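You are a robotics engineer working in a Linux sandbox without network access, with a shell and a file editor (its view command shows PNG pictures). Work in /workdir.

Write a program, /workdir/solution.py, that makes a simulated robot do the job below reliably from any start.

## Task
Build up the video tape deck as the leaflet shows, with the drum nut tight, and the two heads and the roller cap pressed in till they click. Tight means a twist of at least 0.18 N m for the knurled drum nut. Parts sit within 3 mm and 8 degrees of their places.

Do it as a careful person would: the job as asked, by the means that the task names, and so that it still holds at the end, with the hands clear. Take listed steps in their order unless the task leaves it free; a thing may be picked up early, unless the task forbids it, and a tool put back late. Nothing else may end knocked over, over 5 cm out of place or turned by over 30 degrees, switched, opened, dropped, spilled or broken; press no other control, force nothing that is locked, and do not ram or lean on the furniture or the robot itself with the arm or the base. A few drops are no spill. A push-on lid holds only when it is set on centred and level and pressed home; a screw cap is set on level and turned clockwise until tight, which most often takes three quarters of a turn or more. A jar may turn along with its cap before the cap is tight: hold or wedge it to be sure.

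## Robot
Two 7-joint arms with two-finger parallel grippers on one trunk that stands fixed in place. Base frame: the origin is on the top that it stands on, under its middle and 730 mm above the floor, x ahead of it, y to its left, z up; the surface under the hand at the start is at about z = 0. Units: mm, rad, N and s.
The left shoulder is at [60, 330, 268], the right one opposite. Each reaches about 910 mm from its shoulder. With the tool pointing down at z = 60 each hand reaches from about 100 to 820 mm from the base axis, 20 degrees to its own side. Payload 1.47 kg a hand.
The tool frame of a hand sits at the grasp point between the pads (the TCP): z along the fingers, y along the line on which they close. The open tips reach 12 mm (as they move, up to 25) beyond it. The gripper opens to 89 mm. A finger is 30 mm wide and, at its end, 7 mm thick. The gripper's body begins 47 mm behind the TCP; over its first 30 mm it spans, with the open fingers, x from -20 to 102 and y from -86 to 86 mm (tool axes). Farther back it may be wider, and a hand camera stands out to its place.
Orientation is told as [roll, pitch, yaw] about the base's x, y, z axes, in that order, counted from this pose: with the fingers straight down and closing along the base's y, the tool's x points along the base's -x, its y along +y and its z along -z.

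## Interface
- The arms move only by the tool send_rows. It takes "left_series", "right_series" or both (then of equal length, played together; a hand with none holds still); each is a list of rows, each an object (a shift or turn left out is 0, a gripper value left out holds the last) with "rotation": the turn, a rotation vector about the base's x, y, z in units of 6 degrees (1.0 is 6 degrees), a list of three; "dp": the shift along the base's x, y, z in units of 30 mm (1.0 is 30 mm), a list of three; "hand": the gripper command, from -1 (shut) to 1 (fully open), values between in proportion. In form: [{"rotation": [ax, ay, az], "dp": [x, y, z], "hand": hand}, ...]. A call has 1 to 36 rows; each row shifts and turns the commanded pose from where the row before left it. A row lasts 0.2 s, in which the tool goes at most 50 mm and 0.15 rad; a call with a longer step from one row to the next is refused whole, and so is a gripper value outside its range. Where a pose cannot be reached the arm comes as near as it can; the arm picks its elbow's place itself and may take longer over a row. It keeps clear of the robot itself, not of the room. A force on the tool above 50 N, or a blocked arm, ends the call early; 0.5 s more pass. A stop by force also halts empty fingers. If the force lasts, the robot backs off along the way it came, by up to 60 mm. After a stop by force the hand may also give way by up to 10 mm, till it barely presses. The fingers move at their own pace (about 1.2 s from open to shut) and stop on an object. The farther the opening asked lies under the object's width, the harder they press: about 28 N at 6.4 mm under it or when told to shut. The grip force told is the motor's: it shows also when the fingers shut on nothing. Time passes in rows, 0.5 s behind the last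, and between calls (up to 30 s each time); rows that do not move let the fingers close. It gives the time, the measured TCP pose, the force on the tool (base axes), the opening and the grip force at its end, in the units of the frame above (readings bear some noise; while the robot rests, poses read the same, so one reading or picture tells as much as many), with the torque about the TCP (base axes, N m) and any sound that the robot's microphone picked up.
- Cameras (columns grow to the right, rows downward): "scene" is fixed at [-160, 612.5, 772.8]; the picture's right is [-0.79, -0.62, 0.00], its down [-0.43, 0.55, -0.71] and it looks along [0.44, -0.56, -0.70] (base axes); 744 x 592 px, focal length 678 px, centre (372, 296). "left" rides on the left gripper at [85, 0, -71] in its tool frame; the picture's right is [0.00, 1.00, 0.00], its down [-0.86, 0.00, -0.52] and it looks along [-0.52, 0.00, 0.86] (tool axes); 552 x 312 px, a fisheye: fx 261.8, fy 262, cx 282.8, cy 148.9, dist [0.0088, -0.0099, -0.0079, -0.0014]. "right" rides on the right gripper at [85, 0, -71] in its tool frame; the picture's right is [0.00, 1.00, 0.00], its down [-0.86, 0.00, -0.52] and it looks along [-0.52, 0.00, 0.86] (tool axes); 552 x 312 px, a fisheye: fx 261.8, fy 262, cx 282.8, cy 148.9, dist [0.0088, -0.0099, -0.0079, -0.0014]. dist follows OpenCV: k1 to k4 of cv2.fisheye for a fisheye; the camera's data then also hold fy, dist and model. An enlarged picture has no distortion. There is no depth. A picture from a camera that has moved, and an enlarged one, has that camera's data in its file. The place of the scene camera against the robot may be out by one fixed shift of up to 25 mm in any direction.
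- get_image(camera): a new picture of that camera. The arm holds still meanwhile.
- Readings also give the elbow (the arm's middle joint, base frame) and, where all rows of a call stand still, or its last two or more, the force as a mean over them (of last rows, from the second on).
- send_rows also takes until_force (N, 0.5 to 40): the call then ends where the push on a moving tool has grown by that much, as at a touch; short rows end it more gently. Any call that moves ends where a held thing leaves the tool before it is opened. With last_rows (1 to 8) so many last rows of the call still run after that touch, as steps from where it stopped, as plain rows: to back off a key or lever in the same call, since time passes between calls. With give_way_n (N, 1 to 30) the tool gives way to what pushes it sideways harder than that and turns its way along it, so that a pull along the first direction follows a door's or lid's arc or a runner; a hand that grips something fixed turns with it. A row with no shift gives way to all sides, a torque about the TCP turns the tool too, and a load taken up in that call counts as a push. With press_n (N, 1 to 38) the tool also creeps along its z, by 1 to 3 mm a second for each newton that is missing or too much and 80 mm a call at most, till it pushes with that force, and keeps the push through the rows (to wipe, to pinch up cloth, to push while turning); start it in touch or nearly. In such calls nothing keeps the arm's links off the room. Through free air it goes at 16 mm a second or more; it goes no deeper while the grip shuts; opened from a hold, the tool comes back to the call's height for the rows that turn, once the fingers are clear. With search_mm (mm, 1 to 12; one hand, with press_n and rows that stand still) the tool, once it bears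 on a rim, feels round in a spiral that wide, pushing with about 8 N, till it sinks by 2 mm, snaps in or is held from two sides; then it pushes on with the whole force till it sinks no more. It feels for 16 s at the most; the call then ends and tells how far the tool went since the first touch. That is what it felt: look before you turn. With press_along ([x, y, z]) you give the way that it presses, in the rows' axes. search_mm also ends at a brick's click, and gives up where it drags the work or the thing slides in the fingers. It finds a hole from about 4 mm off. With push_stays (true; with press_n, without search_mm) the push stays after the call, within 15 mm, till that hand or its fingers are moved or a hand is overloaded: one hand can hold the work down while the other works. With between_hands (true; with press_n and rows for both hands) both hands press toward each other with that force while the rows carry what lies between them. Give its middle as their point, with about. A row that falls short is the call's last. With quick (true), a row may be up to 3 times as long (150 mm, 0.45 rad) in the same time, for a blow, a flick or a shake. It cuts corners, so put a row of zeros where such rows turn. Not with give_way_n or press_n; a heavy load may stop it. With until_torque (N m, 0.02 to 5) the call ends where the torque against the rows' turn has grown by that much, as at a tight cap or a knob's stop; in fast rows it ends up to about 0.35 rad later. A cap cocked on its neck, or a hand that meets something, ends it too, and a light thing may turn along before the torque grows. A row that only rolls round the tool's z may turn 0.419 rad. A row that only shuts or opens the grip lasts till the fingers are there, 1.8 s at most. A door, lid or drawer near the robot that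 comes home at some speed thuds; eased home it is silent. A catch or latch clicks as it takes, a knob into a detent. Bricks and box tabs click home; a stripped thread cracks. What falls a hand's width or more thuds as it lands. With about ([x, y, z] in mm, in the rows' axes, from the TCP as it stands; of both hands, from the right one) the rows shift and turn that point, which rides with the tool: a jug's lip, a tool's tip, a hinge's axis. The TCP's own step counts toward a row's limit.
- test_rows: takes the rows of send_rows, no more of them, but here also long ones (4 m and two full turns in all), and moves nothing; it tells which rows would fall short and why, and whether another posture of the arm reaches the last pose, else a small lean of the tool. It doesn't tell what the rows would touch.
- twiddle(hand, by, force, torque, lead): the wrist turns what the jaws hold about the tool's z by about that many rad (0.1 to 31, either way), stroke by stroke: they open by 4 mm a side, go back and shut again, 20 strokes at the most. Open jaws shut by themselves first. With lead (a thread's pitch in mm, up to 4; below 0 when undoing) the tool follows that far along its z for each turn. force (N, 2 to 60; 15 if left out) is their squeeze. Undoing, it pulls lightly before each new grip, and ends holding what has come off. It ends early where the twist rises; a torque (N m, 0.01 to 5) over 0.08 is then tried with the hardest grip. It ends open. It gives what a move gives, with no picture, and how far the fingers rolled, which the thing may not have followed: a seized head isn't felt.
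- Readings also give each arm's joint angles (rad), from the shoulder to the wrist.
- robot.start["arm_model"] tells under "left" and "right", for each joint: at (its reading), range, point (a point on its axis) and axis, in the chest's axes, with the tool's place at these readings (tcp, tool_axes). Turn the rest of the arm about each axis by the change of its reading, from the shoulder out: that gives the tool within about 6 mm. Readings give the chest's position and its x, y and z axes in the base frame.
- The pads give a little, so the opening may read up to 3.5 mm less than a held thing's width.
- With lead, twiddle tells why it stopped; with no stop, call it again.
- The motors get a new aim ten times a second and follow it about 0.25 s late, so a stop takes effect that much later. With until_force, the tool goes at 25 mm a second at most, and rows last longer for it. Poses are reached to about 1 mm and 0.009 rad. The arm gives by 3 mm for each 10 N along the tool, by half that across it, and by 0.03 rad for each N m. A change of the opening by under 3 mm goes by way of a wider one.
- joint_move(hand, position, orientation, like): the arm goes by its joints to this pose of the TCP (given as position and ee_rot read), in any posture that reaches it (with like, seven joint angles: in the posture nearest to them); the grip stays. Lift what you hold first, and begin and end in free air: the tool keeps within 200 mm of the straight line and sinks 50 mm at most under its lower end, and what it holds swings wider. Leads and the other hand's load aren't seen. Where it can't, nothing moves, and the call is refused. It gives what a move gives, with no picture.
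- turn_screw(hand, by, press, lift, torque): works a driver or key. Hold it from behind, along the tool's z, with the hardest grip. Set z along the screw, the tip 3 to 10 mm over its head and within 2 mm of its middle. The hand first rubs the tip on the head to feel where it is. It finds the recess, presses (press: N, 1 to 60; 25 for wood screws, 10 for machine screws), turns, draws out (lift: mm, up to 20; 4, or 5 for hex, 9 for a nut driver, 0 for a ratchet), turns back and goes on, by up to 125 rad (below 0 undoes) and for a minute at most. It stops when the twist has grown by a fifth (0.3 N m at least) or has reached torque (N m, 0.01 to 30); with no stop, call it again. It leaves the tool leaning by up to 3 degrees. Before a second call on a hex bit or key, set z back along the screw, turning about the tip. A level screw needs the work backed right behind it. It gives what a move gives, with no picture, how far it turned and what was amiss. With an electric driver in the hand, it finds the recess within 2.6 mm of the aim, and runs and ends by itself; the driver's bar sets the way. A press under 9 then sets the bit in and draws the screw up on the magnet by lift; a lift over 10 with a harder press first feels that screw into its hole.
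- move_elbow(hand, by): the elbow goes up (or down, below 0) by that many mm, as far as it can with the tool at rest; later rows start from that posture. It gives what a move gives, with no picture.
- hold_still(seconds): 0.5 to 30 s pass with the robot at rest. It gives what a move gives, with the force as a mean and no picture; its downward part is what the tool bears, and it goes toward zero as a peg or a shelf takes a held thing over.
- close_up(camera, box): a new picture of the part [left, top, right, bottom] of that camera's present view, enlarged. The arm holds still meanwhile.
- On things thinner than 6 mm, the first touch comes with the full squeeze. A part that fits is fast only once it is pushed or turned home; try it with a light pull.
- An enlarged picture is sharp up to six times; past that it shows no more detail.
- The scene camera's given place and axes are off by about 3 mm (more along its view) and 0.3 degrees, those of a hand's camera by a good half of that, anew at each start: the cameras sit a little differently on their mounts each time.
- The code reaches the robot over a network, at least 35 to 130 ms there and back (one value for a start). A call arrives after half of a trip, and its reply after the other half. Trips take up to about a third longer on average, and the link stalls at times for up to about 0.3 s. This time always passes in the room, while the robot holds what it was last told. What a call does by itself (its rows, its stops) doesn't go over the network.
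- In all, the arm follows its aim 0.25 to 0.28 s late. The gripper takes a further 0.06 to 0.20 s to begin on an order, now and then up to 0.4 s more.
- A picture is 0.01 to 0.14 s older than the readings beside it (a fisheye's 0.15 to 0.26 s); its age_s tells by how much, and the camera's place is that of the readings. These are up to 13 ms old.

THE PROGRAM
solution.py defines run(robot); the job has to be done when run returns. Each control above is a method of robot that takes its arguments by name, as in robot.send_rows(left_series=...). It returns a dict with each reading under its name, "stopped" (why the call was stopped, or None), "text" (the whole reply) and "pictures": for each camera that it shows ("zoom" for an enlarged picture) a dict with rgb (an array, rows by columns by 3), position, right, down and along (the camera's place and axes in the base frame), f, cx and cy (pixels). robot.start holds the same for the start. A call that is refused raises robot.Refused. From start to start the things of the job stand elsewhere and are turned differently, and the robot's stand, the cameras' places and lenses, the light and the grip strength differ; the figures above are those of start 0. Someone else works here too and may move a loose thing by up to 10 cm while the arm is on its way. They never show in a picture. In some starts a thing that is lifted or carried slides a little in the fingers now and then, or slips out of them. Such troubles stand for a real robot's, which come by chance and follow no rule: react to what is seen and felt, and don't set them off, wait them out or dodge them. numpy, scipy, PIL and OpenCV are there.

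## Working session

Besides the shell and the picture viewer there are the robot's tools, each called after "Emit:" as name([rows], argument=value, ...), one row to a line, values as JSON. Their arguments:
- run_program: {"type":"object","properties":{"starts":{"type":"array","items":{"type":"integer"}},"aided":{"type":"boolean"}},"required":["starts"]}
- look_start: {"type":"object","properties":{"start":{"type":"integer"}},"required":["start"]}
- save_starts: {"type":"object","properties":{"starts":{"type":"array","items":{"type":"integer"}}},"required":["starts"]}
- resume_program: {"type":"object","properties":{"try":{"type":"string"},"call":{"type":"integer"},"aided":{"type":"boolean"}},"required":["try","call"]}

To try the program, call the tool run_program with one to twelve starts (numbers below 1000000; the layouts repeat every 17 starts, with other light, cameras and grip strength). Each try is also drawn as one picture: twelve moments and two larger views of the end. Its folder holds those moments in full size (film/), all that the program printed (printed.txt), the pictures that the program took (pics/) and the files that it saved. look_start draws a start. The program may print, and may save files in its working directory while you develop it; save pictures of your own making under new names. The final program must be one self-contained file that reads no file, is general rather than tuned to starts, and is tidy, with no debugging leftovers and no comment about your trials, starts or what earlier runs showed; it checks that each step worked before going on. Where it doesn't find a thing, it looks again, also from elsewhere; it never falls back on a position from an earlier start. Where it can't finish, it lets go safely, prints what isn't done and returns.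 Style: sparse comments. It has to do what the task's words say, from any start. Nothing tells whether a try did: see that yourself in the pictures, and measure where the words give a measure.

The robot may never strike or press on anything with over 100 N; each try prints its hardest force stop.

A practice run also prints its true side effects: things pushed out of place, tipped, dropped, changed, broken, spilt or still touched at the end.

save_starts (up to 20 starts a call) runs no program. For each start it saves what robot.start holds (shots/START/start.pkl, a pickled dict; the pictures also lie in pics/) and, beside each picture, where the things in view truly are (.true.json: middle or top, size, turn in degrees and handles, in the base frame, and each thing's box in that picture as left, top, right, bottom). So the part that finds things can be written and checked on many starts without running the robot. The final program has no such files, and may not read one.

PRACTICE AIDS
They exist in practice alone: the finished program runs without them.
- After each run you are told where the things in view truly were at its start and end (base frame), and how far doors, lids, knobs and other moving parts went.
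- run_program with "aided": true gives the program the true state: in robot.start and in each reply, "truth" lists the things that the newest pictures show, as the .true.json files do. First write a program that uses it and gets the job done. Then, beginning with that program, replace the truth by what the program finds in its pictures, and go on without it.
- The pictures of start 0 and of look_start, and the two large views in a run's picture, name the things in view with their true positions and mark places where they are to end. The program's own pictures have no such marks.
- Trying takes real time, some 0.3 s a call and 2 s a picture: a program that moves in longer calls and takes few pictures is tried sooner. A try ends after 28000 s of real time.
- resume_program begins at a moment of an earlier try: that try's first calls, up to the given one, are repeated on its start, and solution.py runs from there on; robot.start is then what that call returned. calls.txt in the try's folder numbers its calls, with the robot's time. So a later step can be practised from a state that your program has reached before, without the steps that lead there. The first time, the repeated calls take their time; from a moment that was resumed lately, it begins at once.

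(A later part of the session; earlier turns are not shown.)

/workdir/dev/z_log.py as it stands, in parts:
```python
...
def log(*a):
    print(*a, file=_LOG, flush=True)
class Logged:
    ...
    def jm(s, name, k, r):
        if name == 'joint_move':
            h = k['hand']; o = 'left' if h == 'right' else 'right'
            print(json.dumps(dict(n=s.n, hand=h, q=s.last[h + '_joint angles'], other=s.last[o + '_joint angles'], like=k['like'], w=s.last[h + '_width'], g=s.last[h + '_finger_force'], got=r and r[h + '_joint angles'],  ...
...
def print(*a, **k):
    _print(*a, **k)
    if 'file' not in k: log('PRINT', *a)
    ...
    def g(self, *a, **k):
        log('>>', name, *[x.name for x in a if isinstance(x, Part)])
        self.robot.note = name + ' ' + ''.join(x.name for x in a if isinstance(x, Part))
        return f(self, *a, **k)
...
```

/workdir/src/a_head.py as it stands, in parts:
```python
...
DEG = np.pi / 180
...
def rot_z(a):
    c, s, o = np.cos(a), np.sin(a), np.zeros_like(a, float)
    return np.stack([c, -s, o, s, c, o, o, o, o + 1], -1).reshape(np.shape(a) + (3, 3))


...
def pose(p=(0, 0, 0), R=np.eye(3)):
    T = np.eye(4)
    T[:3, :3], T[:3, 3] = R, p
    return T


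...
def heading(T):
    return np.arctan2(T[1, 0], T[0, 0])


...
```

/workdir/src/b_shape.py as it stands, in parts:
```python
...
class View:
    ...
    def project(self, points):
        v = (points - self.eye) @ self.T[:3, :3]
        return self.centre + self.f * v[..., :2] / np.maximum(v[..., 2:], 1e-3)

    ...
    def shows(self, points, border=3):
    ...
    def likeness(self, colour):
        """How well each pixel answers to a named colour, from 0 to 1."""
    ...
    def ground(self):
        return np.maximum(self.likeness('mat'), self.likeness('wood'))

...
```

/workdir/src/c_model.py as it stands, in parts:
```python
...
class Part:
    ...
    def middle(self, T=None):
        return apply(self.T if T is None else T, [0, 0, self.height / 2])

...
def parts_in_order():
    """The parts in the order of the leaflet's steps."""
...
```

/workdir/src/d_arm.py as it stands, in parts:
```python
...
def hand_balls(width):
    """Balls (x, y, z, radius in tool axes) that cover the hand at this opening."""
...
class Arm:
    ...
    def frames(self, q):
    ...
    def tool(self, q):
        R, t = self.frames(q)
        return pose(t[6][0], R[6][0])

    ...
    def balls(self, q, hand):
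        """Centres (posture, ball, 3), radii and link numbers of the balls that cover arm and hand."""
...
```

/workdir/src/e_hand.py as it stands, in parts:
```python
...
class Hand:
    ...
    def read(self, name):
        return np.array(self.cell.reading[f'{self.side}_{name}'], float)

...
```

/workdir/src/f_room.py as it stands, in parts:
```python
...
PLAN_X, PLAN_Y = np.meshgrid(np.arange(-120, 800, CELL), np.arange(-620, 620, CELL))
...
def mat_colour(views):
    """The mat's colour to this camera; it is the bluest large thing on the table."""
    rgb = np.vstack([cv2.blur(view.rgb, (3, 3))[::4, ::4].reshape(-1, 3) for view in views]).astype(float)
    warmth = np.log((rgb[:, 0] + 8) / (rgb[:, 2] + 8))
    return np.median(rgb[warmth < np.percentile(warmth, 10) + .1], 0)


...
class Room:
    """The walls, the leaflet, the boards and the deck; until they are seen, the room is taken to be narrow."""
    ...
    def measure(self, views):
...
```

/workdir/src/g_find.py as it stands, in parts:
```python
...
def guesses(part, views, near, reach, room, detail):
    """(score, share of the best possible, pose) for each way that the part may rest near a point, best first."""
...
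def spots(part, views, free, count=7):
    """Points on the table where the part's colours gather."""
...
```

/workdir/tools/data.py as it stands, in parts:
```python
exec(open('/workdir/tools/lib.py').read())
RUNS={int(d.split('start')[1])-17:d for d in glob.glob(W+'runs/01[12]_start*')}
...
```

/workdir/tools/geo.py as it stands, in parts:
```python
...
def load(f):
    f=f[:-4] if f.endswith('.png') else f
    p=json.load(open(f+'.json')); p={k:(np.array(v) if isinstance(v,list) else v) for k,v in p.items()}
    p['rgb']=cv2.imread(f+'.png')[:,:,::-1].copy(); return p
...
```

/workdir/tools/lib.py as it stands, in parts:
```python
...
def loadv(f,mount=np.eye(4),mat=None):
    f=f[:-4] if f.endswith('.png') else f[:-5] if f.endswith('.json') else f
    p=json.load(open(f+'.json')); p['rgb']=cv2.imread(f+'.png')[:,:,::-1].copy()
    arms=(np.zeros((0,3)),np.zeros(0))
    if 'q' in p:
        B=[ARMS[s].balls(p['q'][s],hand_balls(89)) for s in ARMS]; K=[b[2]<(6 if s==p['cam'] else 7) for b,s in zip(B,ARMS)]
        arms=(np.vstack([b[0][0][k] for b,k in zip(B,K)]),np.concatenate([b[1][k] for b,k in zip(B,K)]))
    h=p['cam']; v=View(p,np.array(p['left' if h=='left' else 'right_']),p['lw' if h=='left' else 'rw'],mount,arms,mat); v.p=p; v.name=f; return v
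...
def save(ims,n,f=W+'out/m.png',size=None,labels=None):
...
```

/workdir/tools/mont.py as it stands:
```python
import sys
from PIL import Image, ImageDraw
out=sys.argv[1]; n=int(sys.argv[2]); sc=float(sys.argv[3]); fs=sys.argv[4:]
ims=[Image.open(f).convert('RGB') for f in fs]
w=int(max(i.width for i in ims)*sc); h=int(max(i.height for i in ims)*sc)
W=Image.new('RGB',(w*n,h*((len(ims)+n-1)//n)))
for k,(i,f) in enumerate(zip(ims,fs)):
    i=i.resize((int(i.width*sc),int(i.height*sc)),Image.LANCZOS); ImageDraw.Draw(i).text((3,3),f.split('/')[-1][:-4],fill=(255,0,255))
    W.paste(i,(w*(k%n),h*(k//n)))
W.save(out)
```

View /workdir/out/m.png

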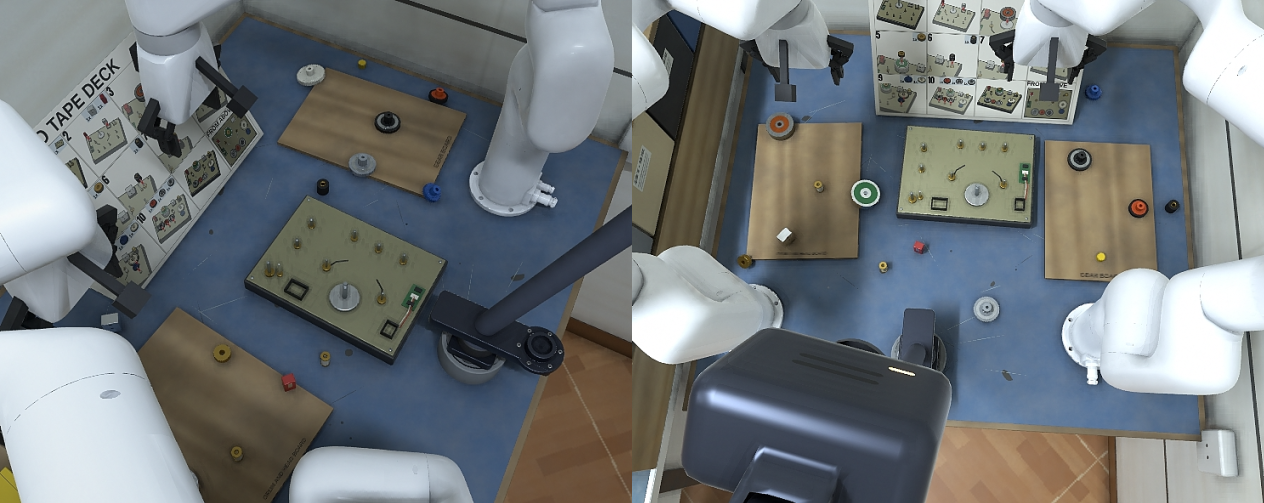

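```bash
cd /workdir && cat > /tmp/b.py <<'E'
exec(open('/workdir/tools/lib.py').read())
J=[dict(json.loads(l),run=f.split('/')[1][-2:]) for f in glob.glob('runs/015_*/jm.txt') for l in open(f)]
J=[j for j in J if j['got']]
off=np.array([abs(np.subtract(j['got'],j['like'])).max() for j in J])
print(np.histogram(off,[0,.05,.1,.15,.2,.3,.5,1,9])[0])
seen=set()
for j,o in zip(J,off):
    if o>.28:
        key=tuple(np.round(j['like'],1))
        if key in seen: continue
        seen.add(key)
        arm=ARMS[j['hand']]; c,r,l=arm.balls(np.array(j['like']),hand_balls(j['w'])); c=c[0]
        print(j['run'],j['n'],j['hand'][0],np.array(j['like']),'d',np.subtract(j['got'],j['like']).round(1),'dq %.1f'%abs(np.subtract(j['q'],j['like'])).max(),'y',(c[:,1]-r).min().round(),(c[:,1]+r).max().round(),'x',(c[:,0]-r).min().round(),(c[:,0]+r).max().round(),'t%.0f'%j['dt'])
E
python3 /tmp/b.py | sed 's/  */ /g; s/-0\. /0 /g; s/0\. /0 /g' | head -40
```

```text
[1746 511 124 16 17 14 8 18]
37 80 l [-0.3 -0.88 0.6 2.19 1.46 -0.65 0.76] d [ 0.5 0.2 -0.2 0 -0.1 -0.3 -0.1] dq 0.8 y 98.0 404.0 x -171.0 393.0 t1
37 110 r [-0.37 -1.43 0.28 1.86 0.15 1.78 -0.55] d [ 0.7 0.4 0.2 0.1 -0.4 0 0.6] dq 0.7 y -403.0 -91.0 x -302.0 162.0 t24
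37 113 r [-2.11 -1.15 0.12 1.41 0.12 2.31 0.13] d [ 0.6 0.1 0.2 0 -0.3 0 0.5] dq 0.9 y -423.0 9.0 x -12.0 278.0 t2
37 115 r [-2.16 -1.49 0.2 1.38 -0.08 1.97 -0.6 ] d [ 1. 0.9 1.2 -0.2 -1.1 0.8 1. ] dq 1.3 y -427.0 54.0 x -11.0 407.0 t2
40 181 l [ 1.52 0.61 -1.17 2.08 -0.21 -0.88 -1. ] d [-2.1 -0.2 2.5 -0.2 -2.7 1.4 1.8] dq 1.2 y -124.0 382.0 x -75.0 632.0 t5
40 801 r [ 0.47 -0.01 0.38 1.64 -0.5 1.52 2.08] d [ 0.5 0 -0.4 0 0 0 0 ] dq 1.0 y -402.0 78.0 x -29.0 495.0 t2
35 57 r [-0.62 1.12 2.26 1.76 -0.94 1.35 -1.72] d [-0.2 -0.2 -0.1 0 0.3 -0.2 -0.2] dq 1.3 y -497.0 94.0 x -5.0 468.0 t2
35 75 l [ 1.29 -0.04 -0.77 1.72 -1.79 0.72 0.38] d [-0.3 0 0.3 0 0 0 0 ] dq 2.6 y -5.0 439.0 x -73.0 692.0 t4
35 169 l [ 0.68 1.86 -2.56 1.38 0.29 1.09 0.7 ] d [ 0.4 -1. 1.3 -0.1 -1.7 0.5 0.7] dq 1.3 y 19.0 399.0 x -44.0 698.0 t4
35 170 l [ 1.27 1.09 -1.53 1.35 -0.45 2.17 1.51] d [-0.1 -0.3 0.3 0 -0.2 0.1 0.2] dq 0.9 y -12.0 387.0 x -71.0 654.0 t2
35 346 l [ 1.11 0.74 -2.35 1.94 -0.27 -0.4 1.43] d [-1.6 -1.1 2.3 -0.2 -1.9 0.9 1.2] dq 2.7 y 141.0 663.0 x -66.0 493.0 t5
41 124 r [ 0.61 -0.96 1.73 1.37 -1.36 0.4 1.48] d [ 1.7 1.7 -0.7 0.1 -1.2 0.9 -0.4] dq 0.7 y -485.0 -43.0 x -704.0 124.0 t3
41 206 l [ 0.01 1.25 2.85 1.55 0.78 2.29 -2.85] d [-0.3 -1.8 -2.4 0 -1.7 0.1 2. ] dq 1.3 y 139.0 431.0 x 8.0 427.0 t5
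41 373 l [ 0.35 1.86 2.85 2.23 -0.63 0.72 -1.94] d [-1.1 -1.2 -0.7 -0.5 -1.1 -2.2 1.7] dq 0.7 y 54.0 403.0 x -19.0 410.0 t4
41 408 r [-2.35 -1.2 -0.15 1.93 -0.45 1.65 2.21] d [-0.7 0.1 0 0 0.5 -0.1 -0.5] dq 0.6 y -440.0 -16.0 x -184.0 295.0 t2
41 450 r [-0.56 -1.45 -0.44 1.41 -0.41 2.45 0.46] d [-0.9 0.8 -0.6 0.1 0.5 -0.2 -1.1] dq 1.8 y -487.0 -130.0 x -434.0 155.0 t2
41 452 r [-1. -1.22 -0.55 1.71 0.23 2.24 0.26] d [-0.5 0.3 -0.1 0 0.1 0.1 -0.5] dq 0.9 y -481.0 -70.0 x -293.0 182.0 t1
41 509 r [-1.73 -0.99 0.61 1.61 -0.28 1.76 0.72] d [ 0.4 0.3 0 0 -0.3 0.2 0.3] dq 0.8 y -509.0 -48.0 x -15.0 393.0 t2
41 517 r [-2.15 -1.44 -0.22 1.74 -0.53 2.21 -1.34] d [-0.3 0.1 -0.2 0 0.1 -0.1 -0.3] dq 0.7 y -426.0 59.0 x -78.0 269.0 t2
41 749 l [ 0.67 1.57 2.85 2.13 0.3 1.65 -2.75] d [-0.3 -2.4 -2.3 -0.3 -1.2 1.3 2.2] dq 0.9 y -12.0 400.0 x -43.0 341.0 t5
41 848 r [-2.27 -1.31 0.25 1.75 0.21 1.56 -0.62] d [ 0.1 0.3 -0.4 0.3 -0.3 0.1 0.1] dq 0.6 y -501.0 -18.0 x -9.0 334.0 t1
41 849 r [-2.52 -1.37 0.17 1.46 -0.11 2.01 -0.47] d [ 0.8 0.3 0.5 -0.1 -0.6 0.3 0.7] dq 0.6 y -449.0 -30.0 x -5.0 414.0 t3
41 953 r [-2.35 -1.2 -0.15 1.94 -0.44 1.65 2.21] d [-0.7 0.1 0 0 0.5 -0.1 -0.5] dq 0.6 y -440.0 -16.0 x -172.0 295.0 t2
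41 1033 r [-2.17 -1.35 0.19 1.79 0.52 2.02 -1.82] d [ 0.8 0.2 0.2 0.1 -0.5 -0.2 0.6] dq 0.7 y -450.0 7.0 x -11.0 338.0 t3
41 1109 l [ 0.01 1.25 2.85 1.55 0.78 2.29 -2.85] d [-0.3 -1.8 -2.4 0 -1.7 0.2 2. ] dq 1.3 y 139.0 430.0 x 8.0 427.0 t4
41 1283 l [ 0.67 1.58 2.85 2.13 0.3 1.65 -2.75] d [-0.3 -2.4 -2.3 -0.3 -1.2 1.3 2.2] dq 0.9 y -13.0 399.0 x -43.0 340.0 t4
41 1655 r [-2.33 -1.19 -0.17 1.93 -0.45 1.66 2.21] d [-0.7 0.1 0 0 0.5 -0.1 -0.5] dq 0.6 y -439.0 -13.0 x -177.0 290.0 t3
41 1829 l [ 0.2 1.52 2.85 1.87 0.23 2.43 -2.13] d [-0.7 -2.5 -2.4 0 -0.4 -0.1 2.5] dq 0.9 y 83.0 404.0 x -7.0 430.0 t4
41 1839 l [-0.17 1.19 2.85 1.93 -0.49 1.95 -2.77] d [ 0.8 -2.1 -2.7 0 1.1 0.1 4.8] dq 0.7 y 97.0 425.0 x 6.0 399.0 t9
41 1885 l [ 1.21 1.42 -2.57 2. 0.73 2.01 1.2 ] d [ 0.4 -0.3 0.1 0.1 -0.2 -0.3 0.3] dq 0.8 y -3.0 451.0 x -70.0 400.0 t2
34 765 r [-1.63 -1.07 1.5 1.38 -1.36 0.29 0.2 ] d [-0.1 0.3 0.4 0 -0.4 0.3 0 ] dq 1.3 y -385.0 139.0 x -15.0 740.0 t3
39 80 l [ 0.56 -0.03 0.33 1.4 0.59 -0.5 0.25] d [-0.3 0 0.3 0 0 0 0.1] dq 1.0 y -38.0 401.0 x -38.0 486.0 t2
43 382 l [-1.72 -0.95 1.1 1.72 -1.57 0.04 2.42] d [ 0.8 0.8 -0.1 0.1 -0.5 0.8 -0.3] dq 0.7 y 46.0 392.0 x -15.0 714.0 t2
```

```bash
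cd /workdir && cat > tools/around.sh <<'E'
#!/bin/bash
# around.sh run pattern before after [nth]
n=$(grep -n "$2" /workdir/runs/$1*/log.txt | sed -n "${5:-1}p" | cut -d: -f1)
sed -n "$((n>$3?n-$3:1)),$((n+$4))p" /workdir/runs/$1*/log.txt | sed 's/the force on the tool changed by as much as was asked.*got/FORCE/; s/send_rows //; s/_series//; s/np.float64//g; s/position=\[[^]]*\]//; s/press_along=\[0, 0, -1\]//; s/M\[[^]]*\]//; s/\([0-9]\.[0-9][0-9]\)[0-9]\{4,\}/\1/g; s/  */ /g; s/, / /g' | cut -c1-${W:-170}
E
chmod +x tools/around.sh; tools/around.sh 015_start34 PRINT 6 3; grep "plan" runs/015_start34/log.txt | head -7 | cut -c1-120; echo; tools/around.sh 015_start35 PRINT 12 1; tools/around.sh 015_start35 PRINT 12 4 2
```

```text
 #99 207s left=16 until_force=5 -> [409.5 232.2 56.6] F[1.5 -0.1 -0.9] w40.0 g0 
 #101 p022 left
 #102 209s left=1 -> [408.4 232.2 56.2] F[0.5 -0.7 0.4] w40.0 g0 
 #103 210s left=4 until_force=5 -> [403.0 239.9 40.0] F[-1.1 -0.8 -0.2] w40.0 g0 
 #104 212s left=2 -> [403.0 239.9 40.2] F[-0.7 0.5 1.0] w26.0 g28 
 #105 217s left=22 until_force=12 -> [401.9 240.5 147.2] F[1.0 0.1 -0.6] w0.2 g12 
PRINT sound head: it is not between the fingers
>> back_off
 #107 220s left=2 -> [402.0 240.5 147.1] F[0.7 0.3 -0.5] w10.2 g0 
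>> survey
   plan left stand None 4s
   plan right stand None 4s
   plan left move ('2.6', 'pitch -90', array([  0.  , -29.55,  12.  ]), np.float64(26.0)) 6s
   plan left stand ('8.6', 'pitch 60', array([ 0.  , 21.26, 39.27]), np.float64(26.0)) 5s
   plan left lay ('8.0', 'pitch -30', array([22.5 ,  0.  , -5.15]), np.float64(18.0)) 10s
   plan left stand ('9.2', 'pitch 75', array([24.15,  0.  , 34.96]), np.float64(18.0)) 7s
   plan left seat ('2.0', 'pitch 0', array([ 0.,  0., 39.]), np.float64(18.0)) 4s

 #149 284s joint_move hand=left -> [434.0 160.0 139.9] F[-0.7 -0.3 0.4] w28.1 g0 
 #151 p029 left
 pin 2 1 [463.21 325.3 18.08] lean 0 share 0.83 edges 0.81
 plan left seat ('2.7' 'pitch 0' array([ 0.  0.  27.8]) (58.0)) 2s
>> take lower drum
 #152 291s left=2 -> [434.1 160.0 139.8] F[-0.2 -0.1 -0.6] w72.0 g0 
 #153 293s joint_move hand=left -> [496.5 -60.0 322.8] F[0.1 0.3 -0.3] w72.0 g0 
 #154 294s joint_move hand=left -> [421.2 -36.4 778.6] F[-0.3 0.4 -1.0] w72.0 g0 
 #155 297s joint_move hand=left -> [658.0 143.9 359.1] F[-0.4 -0.8 0.1] w72.0 g0 
 #156 300s joint_move hand=left -> [462.9 324.5 122.2] F[0.3 -0.4 0.4] w72.0 g0 
 #157 303s left=13 until_force=5 -> [463.1 327.1 58.7] F[0.1 -1.4 0.0] w72.0 g0 
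 #159 p030 left
PRINT lower drum: it is no longer where it was
>> back_off
 pin 2 1 [409.83 307.69 18.06] lean 0 share 0.80 edges 0.83
 plan left seat ('2.6' 'pitch 0' array([ 0.  0.  27.8]) (58.0)) 3s
>> take lower drum
 #206 407s left=2 -> [380.8 142.4 140.4] F[0.2 0.0 -0.3] w71.8 g0 
 #207 410s joint_move hand=left -> [410.0 307.6 122.6] F[0.0 -1.1 1.0] w71.8 g0 
 #208 414s left=13 until_force=5 -> [410.6 307.0 58.1] F[0.3 0.2 0.7] w71.8 g0 
 #210 p042 left
 #211 416s left=1 -> [410.6 307.1 58.2] F[-0.8 1.0 -1.3] w71.8 g0 
 #212 417s left=1 -> [410.6 307.1 58.2] F[0.2 0.6 0.2] w71.8 g0 
 #213 418s left=5 until_force=5 -> [410.5 306.7 36.6] F[-0.7 -0.8 0.3] w71.8 g0 
 #214 420s left=2 -> [410.5 306.9 36.7] F[0.4 0.1 0.6] w57.7 g27 
 #215 423s left=24 until_force=12 -> [408.6 307.5 88.5] F[0.1 0.3 0.0] w0.0 g21 stopped in row 13 (left hand): the held thing left the tool; the commanded pose is now the
PRINT lower drum: the hand was stopped as it rose
>> back_off
 #217 426s left=2 -> [408.5 307.5 88.5] F[-0.3 0.3 -0.6] w10.1 g0 
 #218 429s left=9 until_force=12 -> [408.6 308.5 131.0] F[0.6 -0.8 0.5] w10.1 g0 
>> survey
```

```bash
cd /workdir && tools/around.sh 015_start37 PRINT 4 0 1; tools/around.sh 015_start37 PRINT 12 0 2;  grep "pin\|plan\|PRINT\|>> [st]" runs/015_start37/log.txt | sed 's/np.float64//g; s/  */ /g'| sed -n 1,32p | cut -c1-120; tools/around.sh 015_start37 PRINT 16 0 4; tools/around.sh 015_start37 PRINT 8 0 5
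```

```text
 #69 146s joint_move hand=left -> [554.0 234.4 582.6] F[0.3 0.1 0.0] w32.0 g0 
 #70 149s joint_move hand=left -> [234.5 322.9 129.4] F[0.0 -0.7 0.7] w32.0 g0 
 #71 152s left=12 until_force=5 -> [234.3 322.8 74.1] F[0.5 -0.6 -0.2] w32.0 g0 
 #73 p018 left
PRINT sound head: it is no longer where it was
 pin 1 1 [ 586.81 -203.53 13. ] lean 90 share 0.68 edges 0.36
 #193 425s joint_move hand=right -> [502.8 -58.5 134.0] F[0.7 0.0 -0.1] w88.9 g0 stops so far: 1
 #194 stops so far: 1
 #195 p048 right
 pin 2 1 [ 583.59 -205.14 13. ] lean 90 share 0.40 edges 0.25
 pin 2 2 [ 581.4 -203.36 18.04] lean 28 share 0.50 edges 0.34
 plan right seat ('6.1' 'pitch -15' array([-11.47 0.  42.03]) (18.0)) 3s
>> take sound head
 #196 434s right=2 -> [502.9 -58.5 135.4] F[0.2 -0.5 -0.1] w32.5 g0 stops so far: 1
 #197 436s joint_move hand=right -> [573.6 -257.0 353.3] F[0.7 -0.4 0.6] w32.5 g0 stops so far: 1
 #198 438s joint_move hand=right -> [589.6 -205.2 131.3] F[0.2 -0.8 0.3] w32.5 g0 stops so far: 1
 #199 440s right=13 until_force=5 -> [589.3 -203.9 113.8] F[-0.5 0.4 -0.2] w32.5 g0 stops so far: 1 | stopped in row 6 (right hand): FORCE
PRINT sound head: the hand met something
>> survey
 pin 1 1 [235.18 322.73 24. ] lean 0 share 0.85 edges 0.83
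 pin 2 1 [235.05 322.83 24.02] lean 0 share 0.63 edges 0.63
 plan left seat ('4.6', 'pitch 0', array([ 0., 0., 39.]), (18.0)) 4s
>> take sound head
PRINT sound head: it is no longer where it was
 pin 1 1 [230.71 324.94 22. ] lean 90 share 0.15 edges 0.36
>> survey
 pin 1 1 [ -55.8 -493.28 9.02] lean 90 share 0.61 edges 0.15
>> survey
 pin 1 1 [ 622.12 -134.21 9.02] lean 90 share 0.51 edges 0.28
 pin 2 1 [ 628.13 -126.17 9.02] lean 90 share 0.33 edges 0.21
 pin 2 2 [ 624.25 -129.55 14.45] lean 113 share 0.37 edges 0.21
>> survey
 pin 1 1 [ 586.81 -203.53 13. ] lean 90 share 0.68 edges 0.36
 pin 2 1 [ 583.59 -205.14 13. ] lean 90 share 0.40 edges 0.25
 pin 2 2 [ 581.4 -203.36 18.04] lean 28 share 0.50 edges 0.34
 plan right seat ('6.1', 'pitch -15', array([-11.47, 0. , 42.03]), (18.0)) 3s
>> take sound head
PRINT sound head: the hand met something
 pin 1 1 [ 577.26 -197.18 9.02] lean 90 share 0.52 edges 0.35
 pin 2 1 [ 579.12 -199.9 9.02] lean 90 share 0.39 edges 0.23
 pin 2 2 [ 577.11 -197.67 9.02] lean 90 share 0.39 edges 0.22
>> survey
 pin 1 1 [ 660.4 -170.73 9.02] lean 90 share 0.39 edges 0.36
 pin 2 1 [ 667.09 -179.63 9.02] lean 90 share 0.54 edges 0.15
 pin 2 2 [ 666.55 -177.26 21.14] lean 45 share 0.54 edges 0.28
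 plan right seat None 2s
 plan left seat None 1s
 plan right stand None 4s
 plan left stand None 3s
 plan right move None 6s
 #802 stops so far: 1
 #803 p139 right
 held [0.0 0.1 0.2] [[-1.1 1.4 0.6]] [0.41 0.35 0.35 0.35]
 deck [0.2 0.03 0.0 0.0 0.0 0.16] ((0.74) 96)
 #804 1634s right=1 -> [304.3 38.4 95.2] F[-0.5 0.7 -0.6] w15.4 g28 stops so far: 1
 #805 1634s right=1 -> [304.1 37.4 95.5] F[0.5 0.8 -0.2] w15.4 g28 stops so far: 1
 #806 1638s right=14 press_n=3 -> [304.5 37.7 77.0] F[0.8 -0.9 -1.0] w15.4 g28 stops so far: 1
 in (0 0) height 3.7 of 19.0 [0.05 0.04]
 #807 1640s right=6 press_n=4 -> [304.4 37.9 73.3] F[1.2 1.1 1.7] w15.4 g28 stops so far: 1
 push 4 height -0.0 False
 #808 1641s right=2 -> [304.3 37.5 71.8] F[0.1 -0.6 0.4] w30.0 g0 stops so far: 1
 #809 1644s right=12 until_force=12 -> [304.3 37.6 128.2] F[0.7 -0.4 0.2] w30.0 g0 stops so far: 1
>> confirm small gear
 #810 stops so far: 1
 #811 p140 right
 seat [-0.02 0.03 2.02 -0.12 0.17 0.0] share -0.03 edges 0.35
PRINT small gear: it is not seen on its seat
 #1027 1992s right=15 press_n=3 -> [379.6 24.5 97.4] F[-0.1 0.4 3.3] w16.1 g27 stops so far: 1
 in (0 -0.7) height 21.2 of 21.0 [-0.61 -0.62]
 #1028 1993s right=1 -> [379.6 24.3 97.9] F[0.5 1.3 -0.2] w16.1 g28 stops so far: 1
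 #1029 1994s right=2 until_force=5 -> [380.3 25.2 104.3] F[-0.9 -0.1 -0.2] w16.1 g28 stops so far: 1
 #1030 stops so far: 1
 #1031 p179 right
 held [-0.0 0.0 -0.1] [[0.1 -0.1 -0.2]] [0.65 0.55 0.55 0.55]
 deck [-0.2 0.44 0.0 0.0 0.0 0.09] (0.0 7)
PRINT black reel: the deck is no longer seen under it
```

```bash
cd /workdir && tools/around.sh 015_start37 "stops so far" 4 0 1 ; grep -m1 "stops so far" runs/015_start37/log.txt | cut -c150-500; cat > /tmp/b.py <<'E'
exec(open('/workdir/tools/lib.py').read())
last=None
for f in sorted(glob.glob('runs/015_start37/p0*.json'))[14:80]:
    d=json.load(open(f)); t=[x['centre'] for x in d['truth'] or [] if 'sound' in x['name']]
    k=(d['note'],t)
    if k!=last: print(f[-9:-5],d['note'],t)
    last=k
E
python3 /tmp/b.py | head -30
```

```text
 #106 p026 right
 #107 211s joint_move hand=right -> [384.9 -350.5 311.7] F[-0.1 0.4 -0.7] w88.9 g0 
 #109 p027 right
>> inspect sound head
 #110 236s joint_move hand=right -> [187.9 -190.0 544.7] F[-0.3 -0.3 -0.9] w88.9 g0 the right forearm leant on something up to 49 N | stops so far: 1 | stopped (right han
 right forearm leant on something, up to 49 N | stops so far: 1 | stopped (right hand): the arm was blocked (forearm on something outside); the commanded pose is now the measured one
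p014 calibrate  [[235.0, 323.0, 24.0]]
p016 inspect sound head [[235.0, 323.0, 24.0]]
p018 take sound head [[307.0, 298.0, 24.0]]
p019 inspect sound head [[307.0, 298.0, 24.0]]
p020 survey  [[307.0, 298.0, 24.0]]
p028 inspect sound head [[307.0, 298.0, 24.0]]
p029 survey  [[307.0, 298.0, 24.0]]
p037 inspect sound head [[307.0, 298.0, 24.0]]
p039 survey  [[307.0, 298.0, 24.0]]
p047 inspect sound head [[307.0, 298.0, 24.0]]
p051 survey  [[307.0, 298.0, 24.0]]
p059 inspect sound head [[307.0, 298.0, 24.0]]
p063 survey  [[307.0, 298.0, 24.0]]
p071 inspect sound head [[307.0, 298.0, 24.0]]
p073 survey  [[307.0, 298.0, 24.0]]
```

```bash
cd /workdir && cat > /tmp/b.py <<'E'
exec(open('/workdir/tools/lib.py').read())
ims=[];lab=[]
vs=[loadv('runs/015_start37/p%03d'%k) for k in range(20,28)]
for cam in ('left','right'):
    m=mat_colour([v for v in vs if v.p['cam']==cam]); print(cam,m)
    for v in vs:
        if v.p['cam']==cam: v.mat=m
X=np.array([307,298,24.])
for v in vs:
    if v.shows(X[None])[0]:
        u=v.project(X); im=cv2.getRectSubPix(v.rgb,(100,100),tuple(map(float,u))); ims.append(im); lab.append(v.name[-4:])
        for M in (v.likeness('mirror'),v.ground()):
            ims.append(cv2.cvtColor(cv2.getRectSubPix((M*255).astype(np.uint8),(100,100),tuple(map(float,u))),cv2.COLOR_GRAY2RGB)); lab.append('')
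        part=parts_in_order()[0]
        room=Room(); room.deck=pose((379,-33,0),rot_z(162*DEG)); room.boards=[pose((330,300,0))]
        print(v.name,[(round(g[0]),round(g[1],2),part.middle(g[2]).round()) for g in guesses(part,[v],X,9,room,0)[:2]])
print(spots(part,vs,np.ones_like(PLAN_X,bool)&(PLAN_X<560)&(abs(PLAN_Y)<480)&(PLAN_X>0),20))
save(ims,6,size=200,labels=lab)
E
python3 /tmp/b.py
```

```text
left [ 81. 108. 137.]
right [ 87. 110. 136.]
runs/015_start37/p021 [(236, np.float64(0.51), array([312., 303.,  24.])), (233, np.float64(0.46), array([314., 306.,  22.]))]
[array([ 543., -281.,   15.]), array([ 234., -356.,   15.]), array([ 117., -344.,   15.]), array([120., 340.,  15.]), array([384., -89.,  15.]), array([ 102., -290.,   15.]), array([  33., -281.,   15.]), array([ 39., 280.,  15.]), array([315., 307.,  15.]), array([543., 274.,  15.]), array([ 21., -38.,  15.]), array([540., 475.,  15.]), array([18., 43., 15.]), array([555., 187.,  15.]), array([339., 475.,  15.]), array([555., 109.,  15.]), array([  33., -113.,   15.]), array([555., -35.,  15.]), array([ 468., -158.,   15.]), array([288.,  94.,  15.])]
```

View /workdir/out/m.png

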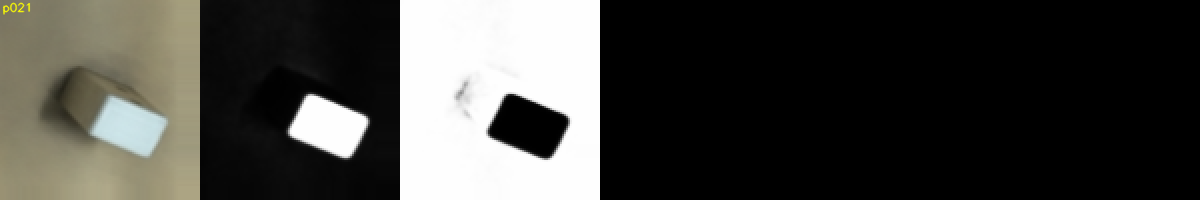

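```bash
cd /workdir && python3 tools/mont.py out/m.png 4 0.5 runs/015_start37/p047.png runs/015_start37/p048.png runs/015_start37/p028.png runs/015_start37/pics/000_scene.png; python3 - <<'E'
import json,glob
for f in sorted(glob.glob('/workdir/runs/015_start37/p0*.json')):
    for t in json.load(open(f))['truth'] or []:
        if 'leaflet' in t['name']: print(t); raise SystemExit
E
```

```text
{'name': 'tape deck leaflet', 'centre': [655.0, 0.0, 133.0], 'size': [420.0, 193.0, 265.0], 'yaw': -90.0, 'tilt': 0, 'foot_top_z': [0.0, 265.0]}
```

View /workdir/out/m.png

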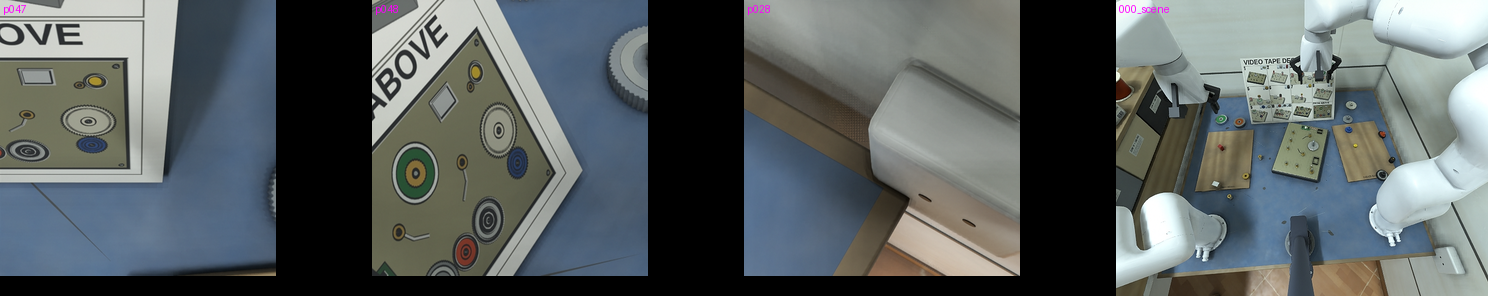

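```bash
cd /workdir && cat > tools/surveys.py <<'E'
def surveys(pattern='runs/01[35]_*', most=4):
    out=[]
    for run in sorted(glob.glob(W+pattern)):
        groups=[]; leaf=None; last=None
        for f in sorted(glob.glob(run+'/p[0-9]*.json')):
            d=json.load(open(f))
            for t in d['truth'] or []:
                if 'leaflet' in t['name']: leaf=leaf or t
            if d['note']=='survey ':
                if last!='survey ': groups.append([])
                groups[-1].append(f)
            last=d['note']
        out+=[(run.split('/')[-1],k,g,leaf) for k,g in enumerate(groups[:most])]
    return out
def load_survey(g):
    vs=[loadv(f) for f in g]
    for cam in ('left','right'):
        mine=[v for v in vs if v.p['cam']==cam]
        if mine:
            m=mat_colour(mine)
            for v in mine: v.mat=m
    return vs
E
cat > /tmp/b.py <<'E'
exec(open('/workdir/tools/lib.py').read()); exec(open(W+'tools/surveys.py').read())
for run,k,g,leaf in surveys():
    vs=load_survey(g); room=Room()
    try: room.measure(vs)
    except Trouble as e: print(run,k,len(g),e); continue
    print(run,k,len(g),'walls',room.left,room.right,room.back,'leaflet',room.leaflet[:2,3].round(),round(heading(room.leaflet)/DEG),room.leaflet_half,'true',leaf and (leaf['centre'][0]-96.5,leaf['centre'][1],leaf['yaw']+90),len(room.boards))
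E
python3 /tmp/b.py
```

```text
013_start0 0 8 walls 493.0 -495.0 -48.0 leaflet [565. -11.] 1 216.0 true (564.5, -9.0, 1.0) 2
013_start2 0 8 walls 490.0 -495.0 -48.0 leaflet [559.  31.] -1 216.0 true (559.5, 34.0, -1.0) 2
015_start34 0 8 walls 496.0 -492.0 -48.0 leaflet [565. -11.] 0 216.0 true (564.5, -8.0, 1.0) 2
015_start34 1 8 walls 496.0 -492.0 -54.0 leaflet [565. -11.] 0 216.0 true (564.5, -8.0, 1.0) 2
015_start34 2 8 walls 496.0 -492.0 -18.0 leaflet [562. -11.] 1 216.0 true (564.5, -8.0, 1.0) 2
015_start35 0 8 walls 445.0 -546.0 -78.0 leaflet [508. -80.] 1 216.0 true (508.5, -80.0, 0.0) 2
015_start35 1 8 walls 445.0 -546.0 -108.0 leaflet [505. -80.] -1 216.0 true (508.5, -80.0, 0.0) 2
015_start35 2 8 walls 445.0 -543.0 -18.0 leaflet [505. -77.] 1 216.0 true (508.5, -80.0, 0.0) 2
015_start37 0 8 walls 493.0 -495.0 -48.0 leaflet [559.  -5.] -1 216.0 true (558.5, 0.0, 0.0) 2
015_start37 1 8 walls 499.0 -495.0 -57.0 leaflet [559.  -8.] 1 216.0 true (558.5, 0.0, 0.0) 2
015_start37 2 8 walls 493.0 -495.0 -30.0 leaflet [559.  88.] -1 216.0 true (558.5, 0.0, 0.0) 2
015_start37 3 8 walls 496.0 -495.0 -54.0 leaflet [559.  -2.] -1 216.0 true (558.5, 0.0, 0.0) 2
015_start38 0 8 walls 496.0 -495.0 -48.0 leaflet [556. -14.] 1 216.0 true (553.5, -11.0, 1.0) 2
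015_start38 1 8 walls 496.0 -498.0 -57.0 leaflet [550. -14.] 1 216.0 true (553.5, -11.0, 1.0) 2
015_start38 2 8 walls 496.0 -498.0 -48.0 leaflet [553. -20.] 1 216.0 true (553.5, -11.0, 1.0) 2
015_start39 0 8 walls 442.0 -543.0 -78.0 leaflet [499. -66.] 2 216.0 true (502.5, -59.0, 2.0) 2
015_start40 0 8 walls 496.0 -495.0 -48.0 leaflet [547. -23.] 1 216.0 true (547.5, -21.0, 1.0) 2
015_start41 0 8 walls 445.0 -543.0 -75.0 leaflet [508. -32.] -1 216.0 true (508.5, -30.0, -1.0) 2
015_start41 1 8 walls 445.0 -543.0 -105.0 leaflet [508. -29.] -1 216.0 true (508.5, -30.0, -1.0) 2
015_start41 2 8 walls 445.0 -543.0 -18.0 leaflet [508. -23.] -1 216.0 true (508.5, -30.0, -1.0) 2
015_start41 3 8 walls 445.0 -540.0 -54.0 leaflet [508. -26.] -1 216.0 true (508.5, -30.0, -1.0) 2
015_start43 0 8 walls 496.0 -492.0 -48.0 leaflet [559.   1.] 0 216.0 true (558.5, 0.0, 0.0) 2
```

```bash
cd /workdir && for s in 37 38; do sed -n '/>> place black reel/,/>> confirm black/p' runs/015_start$s/log.txt | grep -v "^  #" | sed 's/np.float64//g; s/\([0-9]\.[0-9][0-9]\)[0-9]\{4,\}/\1/g; s/  */ /g; s/, / /g' | cut -c1-110 | head -22; done; grep -h "^   in " runs/01[35]_*/log.txt | awk '{print $2,$3,$7}' | sort | uniq -c | sort -k4 -n | awk '{printf "%s | ", $0}' | sed 's/  */ /g'
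```

```text
>> place black reel
 held [-0.0 -0.0 0.1] [[0.2 -0.4 -0.1]] [0.59 0.5 0.51 0.46]
 deck [0.55 0.07 0.0 0.0 0.0 0.28] ((0.64) 166)
 held [-0.0 0.1 0.1] [[0.2 -0.2 0.1]] [0.64 0.54 0.54 0.54]
 deck [0.26 -1.1 0.0 0.0 0.0 2.63] ((0.74) 11)
 in (0 0) height 20.7 of 21.0 [ 0.78 -0.17]
 held [-0.0 -0.1 -0.2] [[0.2 -0.4 -0.3]] [0.63 0.54 0.54 0.54]
 deck [0.13 -0.1 0.0 0.0 0.0 0.29] ((0.72) 11)
 in (0 0) height 21.1 of 21.0 [0.12 0.06]
 held [0.0 -0.0 -0.1] [[0.2 -0.3 -0.1]] [0.63 0.53 0.52 0.53]
 deck [0.36 -0.26 0.0 0.0 0.0 0.59] ((0.70) 14)
 in (0.8 0) height 21.0 of 21.0 [ 1.24 -0.83]
 held [-0.0 0.0 0.1] [[0.2 -0.3 0.0]] [0.65 0.54 0.54 0.46]
 deck [-0.38 -0.16 0.0 0.0 0.0 0.09] ((0.67) 12)
 in (-0.8 0) height 20.8 of 21.0 [-0.44 0.29]
 held [-0.0 -0.0 -0.2] [[0.1 -0.3 -0.3]] [0.63 0.53 0.41 0.53]
 deck [0.2 0.19 0.0 0.0 0.0 -0.04] ((0.68) 12)
 in (0 0.7) height 21.1 of 21.0 [0.09 0.61]
 held [-0.0 -0.0 0.1] [[0.5 -0.6 0.5]] [0.65 0.54 0.54 0.55]
 deck [0.03 -0.27 0.0 0.0 0.0 -0.14] ((0.56) 16)
 in (0 -0.7) height 21.2 of 21.0 [-0.61 -0.62]
 held [-0.0 0.0 -0.1] [[0.1 -0.1 -0.2]] [0.65 0.55 0.55 0.55]
>> place black reel
 held [-0.0 -0.3 0.2] [[-0.5 0.2 -0.0]] [0.54 0.47 0.47 0.47]
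 deck [0.12 -0.76 0.0 0.0 0.0 -0.11] ((0.51) 251)
 held [-0.0 0.1 0.2] [[-0.2 0.4 0.2]] [0.62 0.53 0.5 0.51]
 deck [0.63 0.5 0.0 0.0 0.0 0.04] (0.0 6)
PRINT black reel: the deck is no longer seen under it
>> back_off
>> place black reel
 held [-0.0 0.0 0.0] [[-1.5 2.0 1.1]] [0.54 0.48 0.48 0.49]
 deck [0.31 0.29 0.0 0.0 0.0 -0.12] ((0.52) 231)
 held [-0.0 0.2 0.1] [[-0.5 0.7 0.3]] [0.64 0.54 0.52 0.54]
 deck [0.38 0.13 0.0 0.0 0.0 -0.01] (0.0 6)
PRINT black reel: the deck is no longer seen under it
>> back_off
>> set_down black reel
 held [-0.0 -0.0 0.0] [[-0.2 0.1 -0.1]] [0.55 0.48 0.47 0.47]
>> inspect black reel
 pin 1 1 [ 370.58 -259.94 22.05] lean 0 share 0.84 edges 0.71
 pin 2 1 [ 370.55 -259.94 22.04] lean 0 share 0.81 edges 0.70
 plan right seat ('1.9' 'pitch 0' array([ 0. 0. 36.]) (16.6)) 3s
>> take black reel
>> place black reel
 14 (0, 0) 9.0 | 16 (0, 0) 9.5 | 6 (0, 0) 17.0 | 13 (0, 0) 19.0 | 1 (-0.8, 0) 21.0 | 1 (0, -0.7) 21.0 | 1 (0, 0.7) 21.0 | 1 (0.8, 0) 21.0 | 26 (0, 0) 21.0 | 8 (0, 0) 25.0 | 7 (0, 0) 31.0 | 8 (0, 0) 43.0 | 
```

```bash
cd /workdir && grep -B5 -m1 "PRINT black reel" runs/015_start38/log.txt | grep -o "p[0-9][0-9][0-9]"; grep -B5 -m1 "PRINT black reel" runs/015_start37/log.txt | grep -o "p[0-9][0-9][0-9]"; f=$(grep -B5 -m1 "PRINT black reel" runs/015_start38/log.txt | grep -o "p[0-9][0-9][0-9]"|tail -1); n=$((10#${f:1}-1)); python3 tools/mont.py out/m.png 4 0.55 runs/015_start38/p$n.png runs/015_start38/$f.png runs/015_start37/p178.png runs/015_start37/p140.png
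```

```text
p114
p179
```

View /workdir/out/m.png

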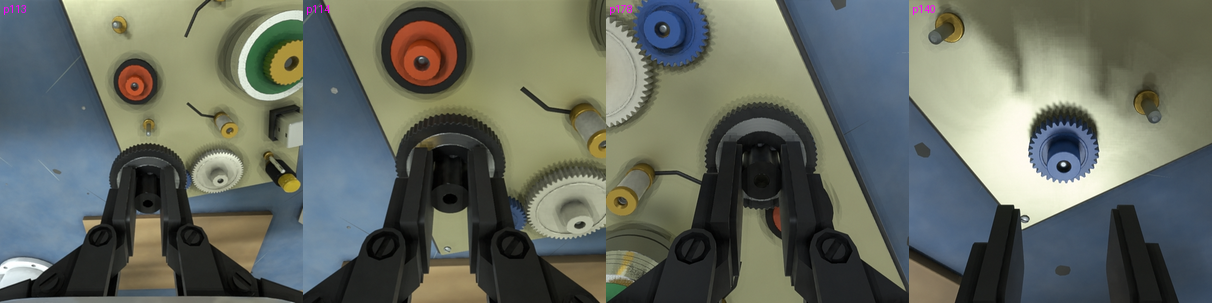

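```bash
cd /workdir && W=200 tools/around.sh 015_start39 "PRINT guide" 24 1 | grep -v " p[0-9]"; grep "PRINT\|plan" runs/015_start3[89]/log.txt runs/015_start4[03]/log.txt | grep -v "seat ('\|PRINT" | sed 's/np.float64//g; s/  */ /g; s/runs.015_start//; s/.log.txt//' | cut -c1-110
```

```text
 #564 1116s joint_move hand=right -> [508.6 -76.9 317.7] F[0.4 -1.0 0.2] w29.8 g0 
 #565 1117s joint_move hand=right -> [572.8 -273.4 565.4] F[-0.3 0.2 -0.2] w29.8 g0 
 #566 1120s joint_move hand=right -> [299.8 -350.0 520.2] F[-0.5 0.6 -0.1] w29.8 g0 
>> inspect guide roller
 #567 1122s joint_move hand=left -> [418.6 54.7 150.8] F[0.6 -0.2 0.2] w40.2 g0 
 pin 1 1 [375.07 129.6 7.38] lean 90 share 0.63 edges 0.59
 #570 1127s joint_move hand=left -> [285.8 54.5 179.2] F[-0.4 0.0 0.1] w40.2 g0 
 pin 2 1 [375.07 129.62 7.4 ] lean 90 share 0.65 edges 0.58
 plan left stand None 2s
 #573 1135s joint_move hand=left -> [299.5 349.9 520.0] F[0.1 0.3 0.2] w40.2 g0 
 plan right stand None 2s
 plan left move ('4.1' 'pitch -90' array([-20. 0. 23.]) (15.0)) 2s
>> take guide roller
 #574 1140s left=2 -> [299.8 349.7 519.7] F[0.9 0.1 0.9] w28.9 g0 
 #575 1142s joint_move hand=left -> [371.1 119.2 129.4] F[-0.2 0.0 0.9] w28.9 g0 
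 #576 1146s left=16 until_force=5 -> [370.9 119.3 49.7] F[0.2 0.6 -0.3] w28.9 g0 
 #579 1148s left=1 -> [371.0 119.8 49.5] F[-0.7 -0.3 -0.7] w28.9 g0 
 #580 1149s left=5 until_force=5 -> [370.8 120.5 26.7] F[-0.8 -0.4 -0.1] w28.9 g0 
 #581 1151s left=2 -> [370.8 120.4 26.7] F[0.3 0.0 -0.8] w14.0 g28 
 #582 1156s left=23 until_force=12 -> [370.9 119.5 137.3] F[-0.5 -0.5 0.0] w14.0 g28 
>> set_down guide roller
PRINT guide roller: there is no way to put it down as it is held
>> back_off
39: plan right stand None 1s
39: plan left stand None 1s
39: plan right move ('6.8', 'pitch -90', array([-19.85, 0. , 18. ]), (22.0)) 2s
39: plan right stand ('9.7', 'pitch -30', array([-17.42, 0. , 32.02]), (22.0)) 2s
39: plan left stand None 2s
39: plan right stand None 2s
39: plan left move ('4.1', 'pitch -90', array([-20., 0., 23.]), (15.0)) 2s
40: plan left stand None 5s
40: plan right stand None 4s
40: plan left move ('3.4', 'pitch 75', array([-24.15, 0. , 6.04]), (18.0)) 6s
40: plan left stand ('12.8', 'pitch 60', array([26.65, 0. , 28.49]), (18.0)) 5s
```

```bash
cd /workdir && cat > /tmp/b.py <<'E'
exec(open('/workdir/tools/lib.py').read())
print(ARMS['left'].low,ARMS['left'].high)
J=[dict(json.loads(l),run=f.split('/')[1][-2:]) for f in glob.glob('runs/015_*/jm.txt') for l in open(f)]
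J=[j for j in J if j['got']]
L=np.array([j['like'] for j in J]); G=np.array([j['got'] for j in J]); Q=np.array([j['q'] for j in J])
el=np.array([np.linalg.norm(np.diff(ARMS[j['hand']].frames([j['like'],j['got']])[1][3],axis=0)) for j in J])
tame=(abs(L[:,1])<1.0)&(abs(L[:,2])<2.3)&(abs(L[:,0])<2.5)
print(tame.mean(),np.percentile(el[tame],[50,90,99,99.7,100]),np.percentile(el[~tame],[50,90,99,100]))
for j,e,t in zip(J,el,tame):
    if t and e>45: print(j['run'],j['n'],j['hand'],np.array(j['like']),round(e),ARMS[j['hand']].tool(j['like'])[:3,3].round())
P=[]
for f in glob.glob('runs/01[35]_*/p*.json'):
    d=json.load(open(f))
    if d['note'][:4] in('take','plac','set_') and 'start41' not in f: P.append(np.array(d['q'][d['cam']])*ARMS[d['cam']].sign)
print(np.percentile(P,[0,2,10,50,90,98,100],axis=0))
E
python3 /tmp/b.py; grep -h "   held" runs/01[35]_*/log.txt | python3 -c "
import sys,re
for l in sys.stdin:
    n=[float(x) for x in re.findall(r'-?\d+\.\d*',l)]
    if max(n[7:])>n[6] or abs(n[1])>1.3: print(l.strip())
"
```

```text
[-3.05 -2.02 -3.05 -0.05 -3.05 -1.66 -3.05] [3.05 2.06 3.05 3.16 3.05 3.11 3.05]
0.8247758761206194 [  3.98  13.65  29.15 101.19 235.29] [  6.82  23.79 465.63 502.56]
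37 80 left [-0.3  -0.88  0.6   2.19  1.46 -0.65  0.76] 104 [359. 299. 741.]
40 181 left [ 1.52  0.61 -1.17  2.08 -0.21 -0.88 -1.  ] 223 [603. -70. 395.]
41 124 right [ 0.61 -0.96  1.73  1.37 -1.36  0.4   1.48] 235 [-656.  -72.  481.]
41 451 right [-1.2  -0.8  -0.93  1.48  0.17  2.52 -0.38] 46 [-112. -385.  523.]
41 509 right [-1.73 -0.99  0.61  1.61 -0.28  1.76  0.72] 104 [ 219. -474.  649.]
41 839 right [-1.73 -0.99  0.61  1.6  -0.29  1.76  0.73] 105 [ 221. -475.  649.]
41 1373 right [-1.74 -0.99  0.62  1.61 -0.28  1.76  0.73] 105 [ 222. -475.  649.]
41 1828 left [-0.04  0.93  2.04  1.52  0.08  2.07 -1.8 ] 68 [ 74.  26. 490.]
43 382 left [-1.72 -0.95  1.1   1.72 -1.57  0.04  2.42] 212 [677. 322. 623.]
[[-2.47 -1.35 -2.54  1.14 -2.89 -1.45 -2.7 ]
 [-2.08 -1.29 -2.3   1.35 -2.65 -1.26 -2.55]
 [-1.71 -0.75 -1.82  1.5  -2.52 -1.17 -2.44]
 [ 0.05  0.41 -0.61  2.15 -0.32 -0.64 -0.51]
 [ 1.97  0.81  1.72  2.68  2.45  1.2   2.22]
 [ 2.33  1.17  2.1   2.81  2.58  2.47  2.47]
 [ 2.54  1.51  2.2   2.95  2.91  2.53  2.75]]
held [-0.0, -0.7, 0.5] [[-1.4, 0.8, 1.3]] [0.43 0.5  0.33 0.32]
held [-0.0, -0.1, -0.5] [[0.6, -0.8, 2.0]] [0.68 0.68 0.7  0.64]
held [0.0, 0.0, 0.1] [[0.4, -0.9, -3.1]] [0.55 0.57 0.16 0.18]
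held [0.0, 0.7, -0.0] [[-0.3, 1.8, -15.9]] [0.22 0.45 0.56 0.54]
held [-0.0, -2.7, 0.5] [[-5.3, 1.5, -1.5]] [0.46 0.43 0.42 0.4 ]
held [-0.0, 2.4, -0.2] [[-0.4, 3.7, 2.8]] [0.64 0.56 0.53 0.54]
```

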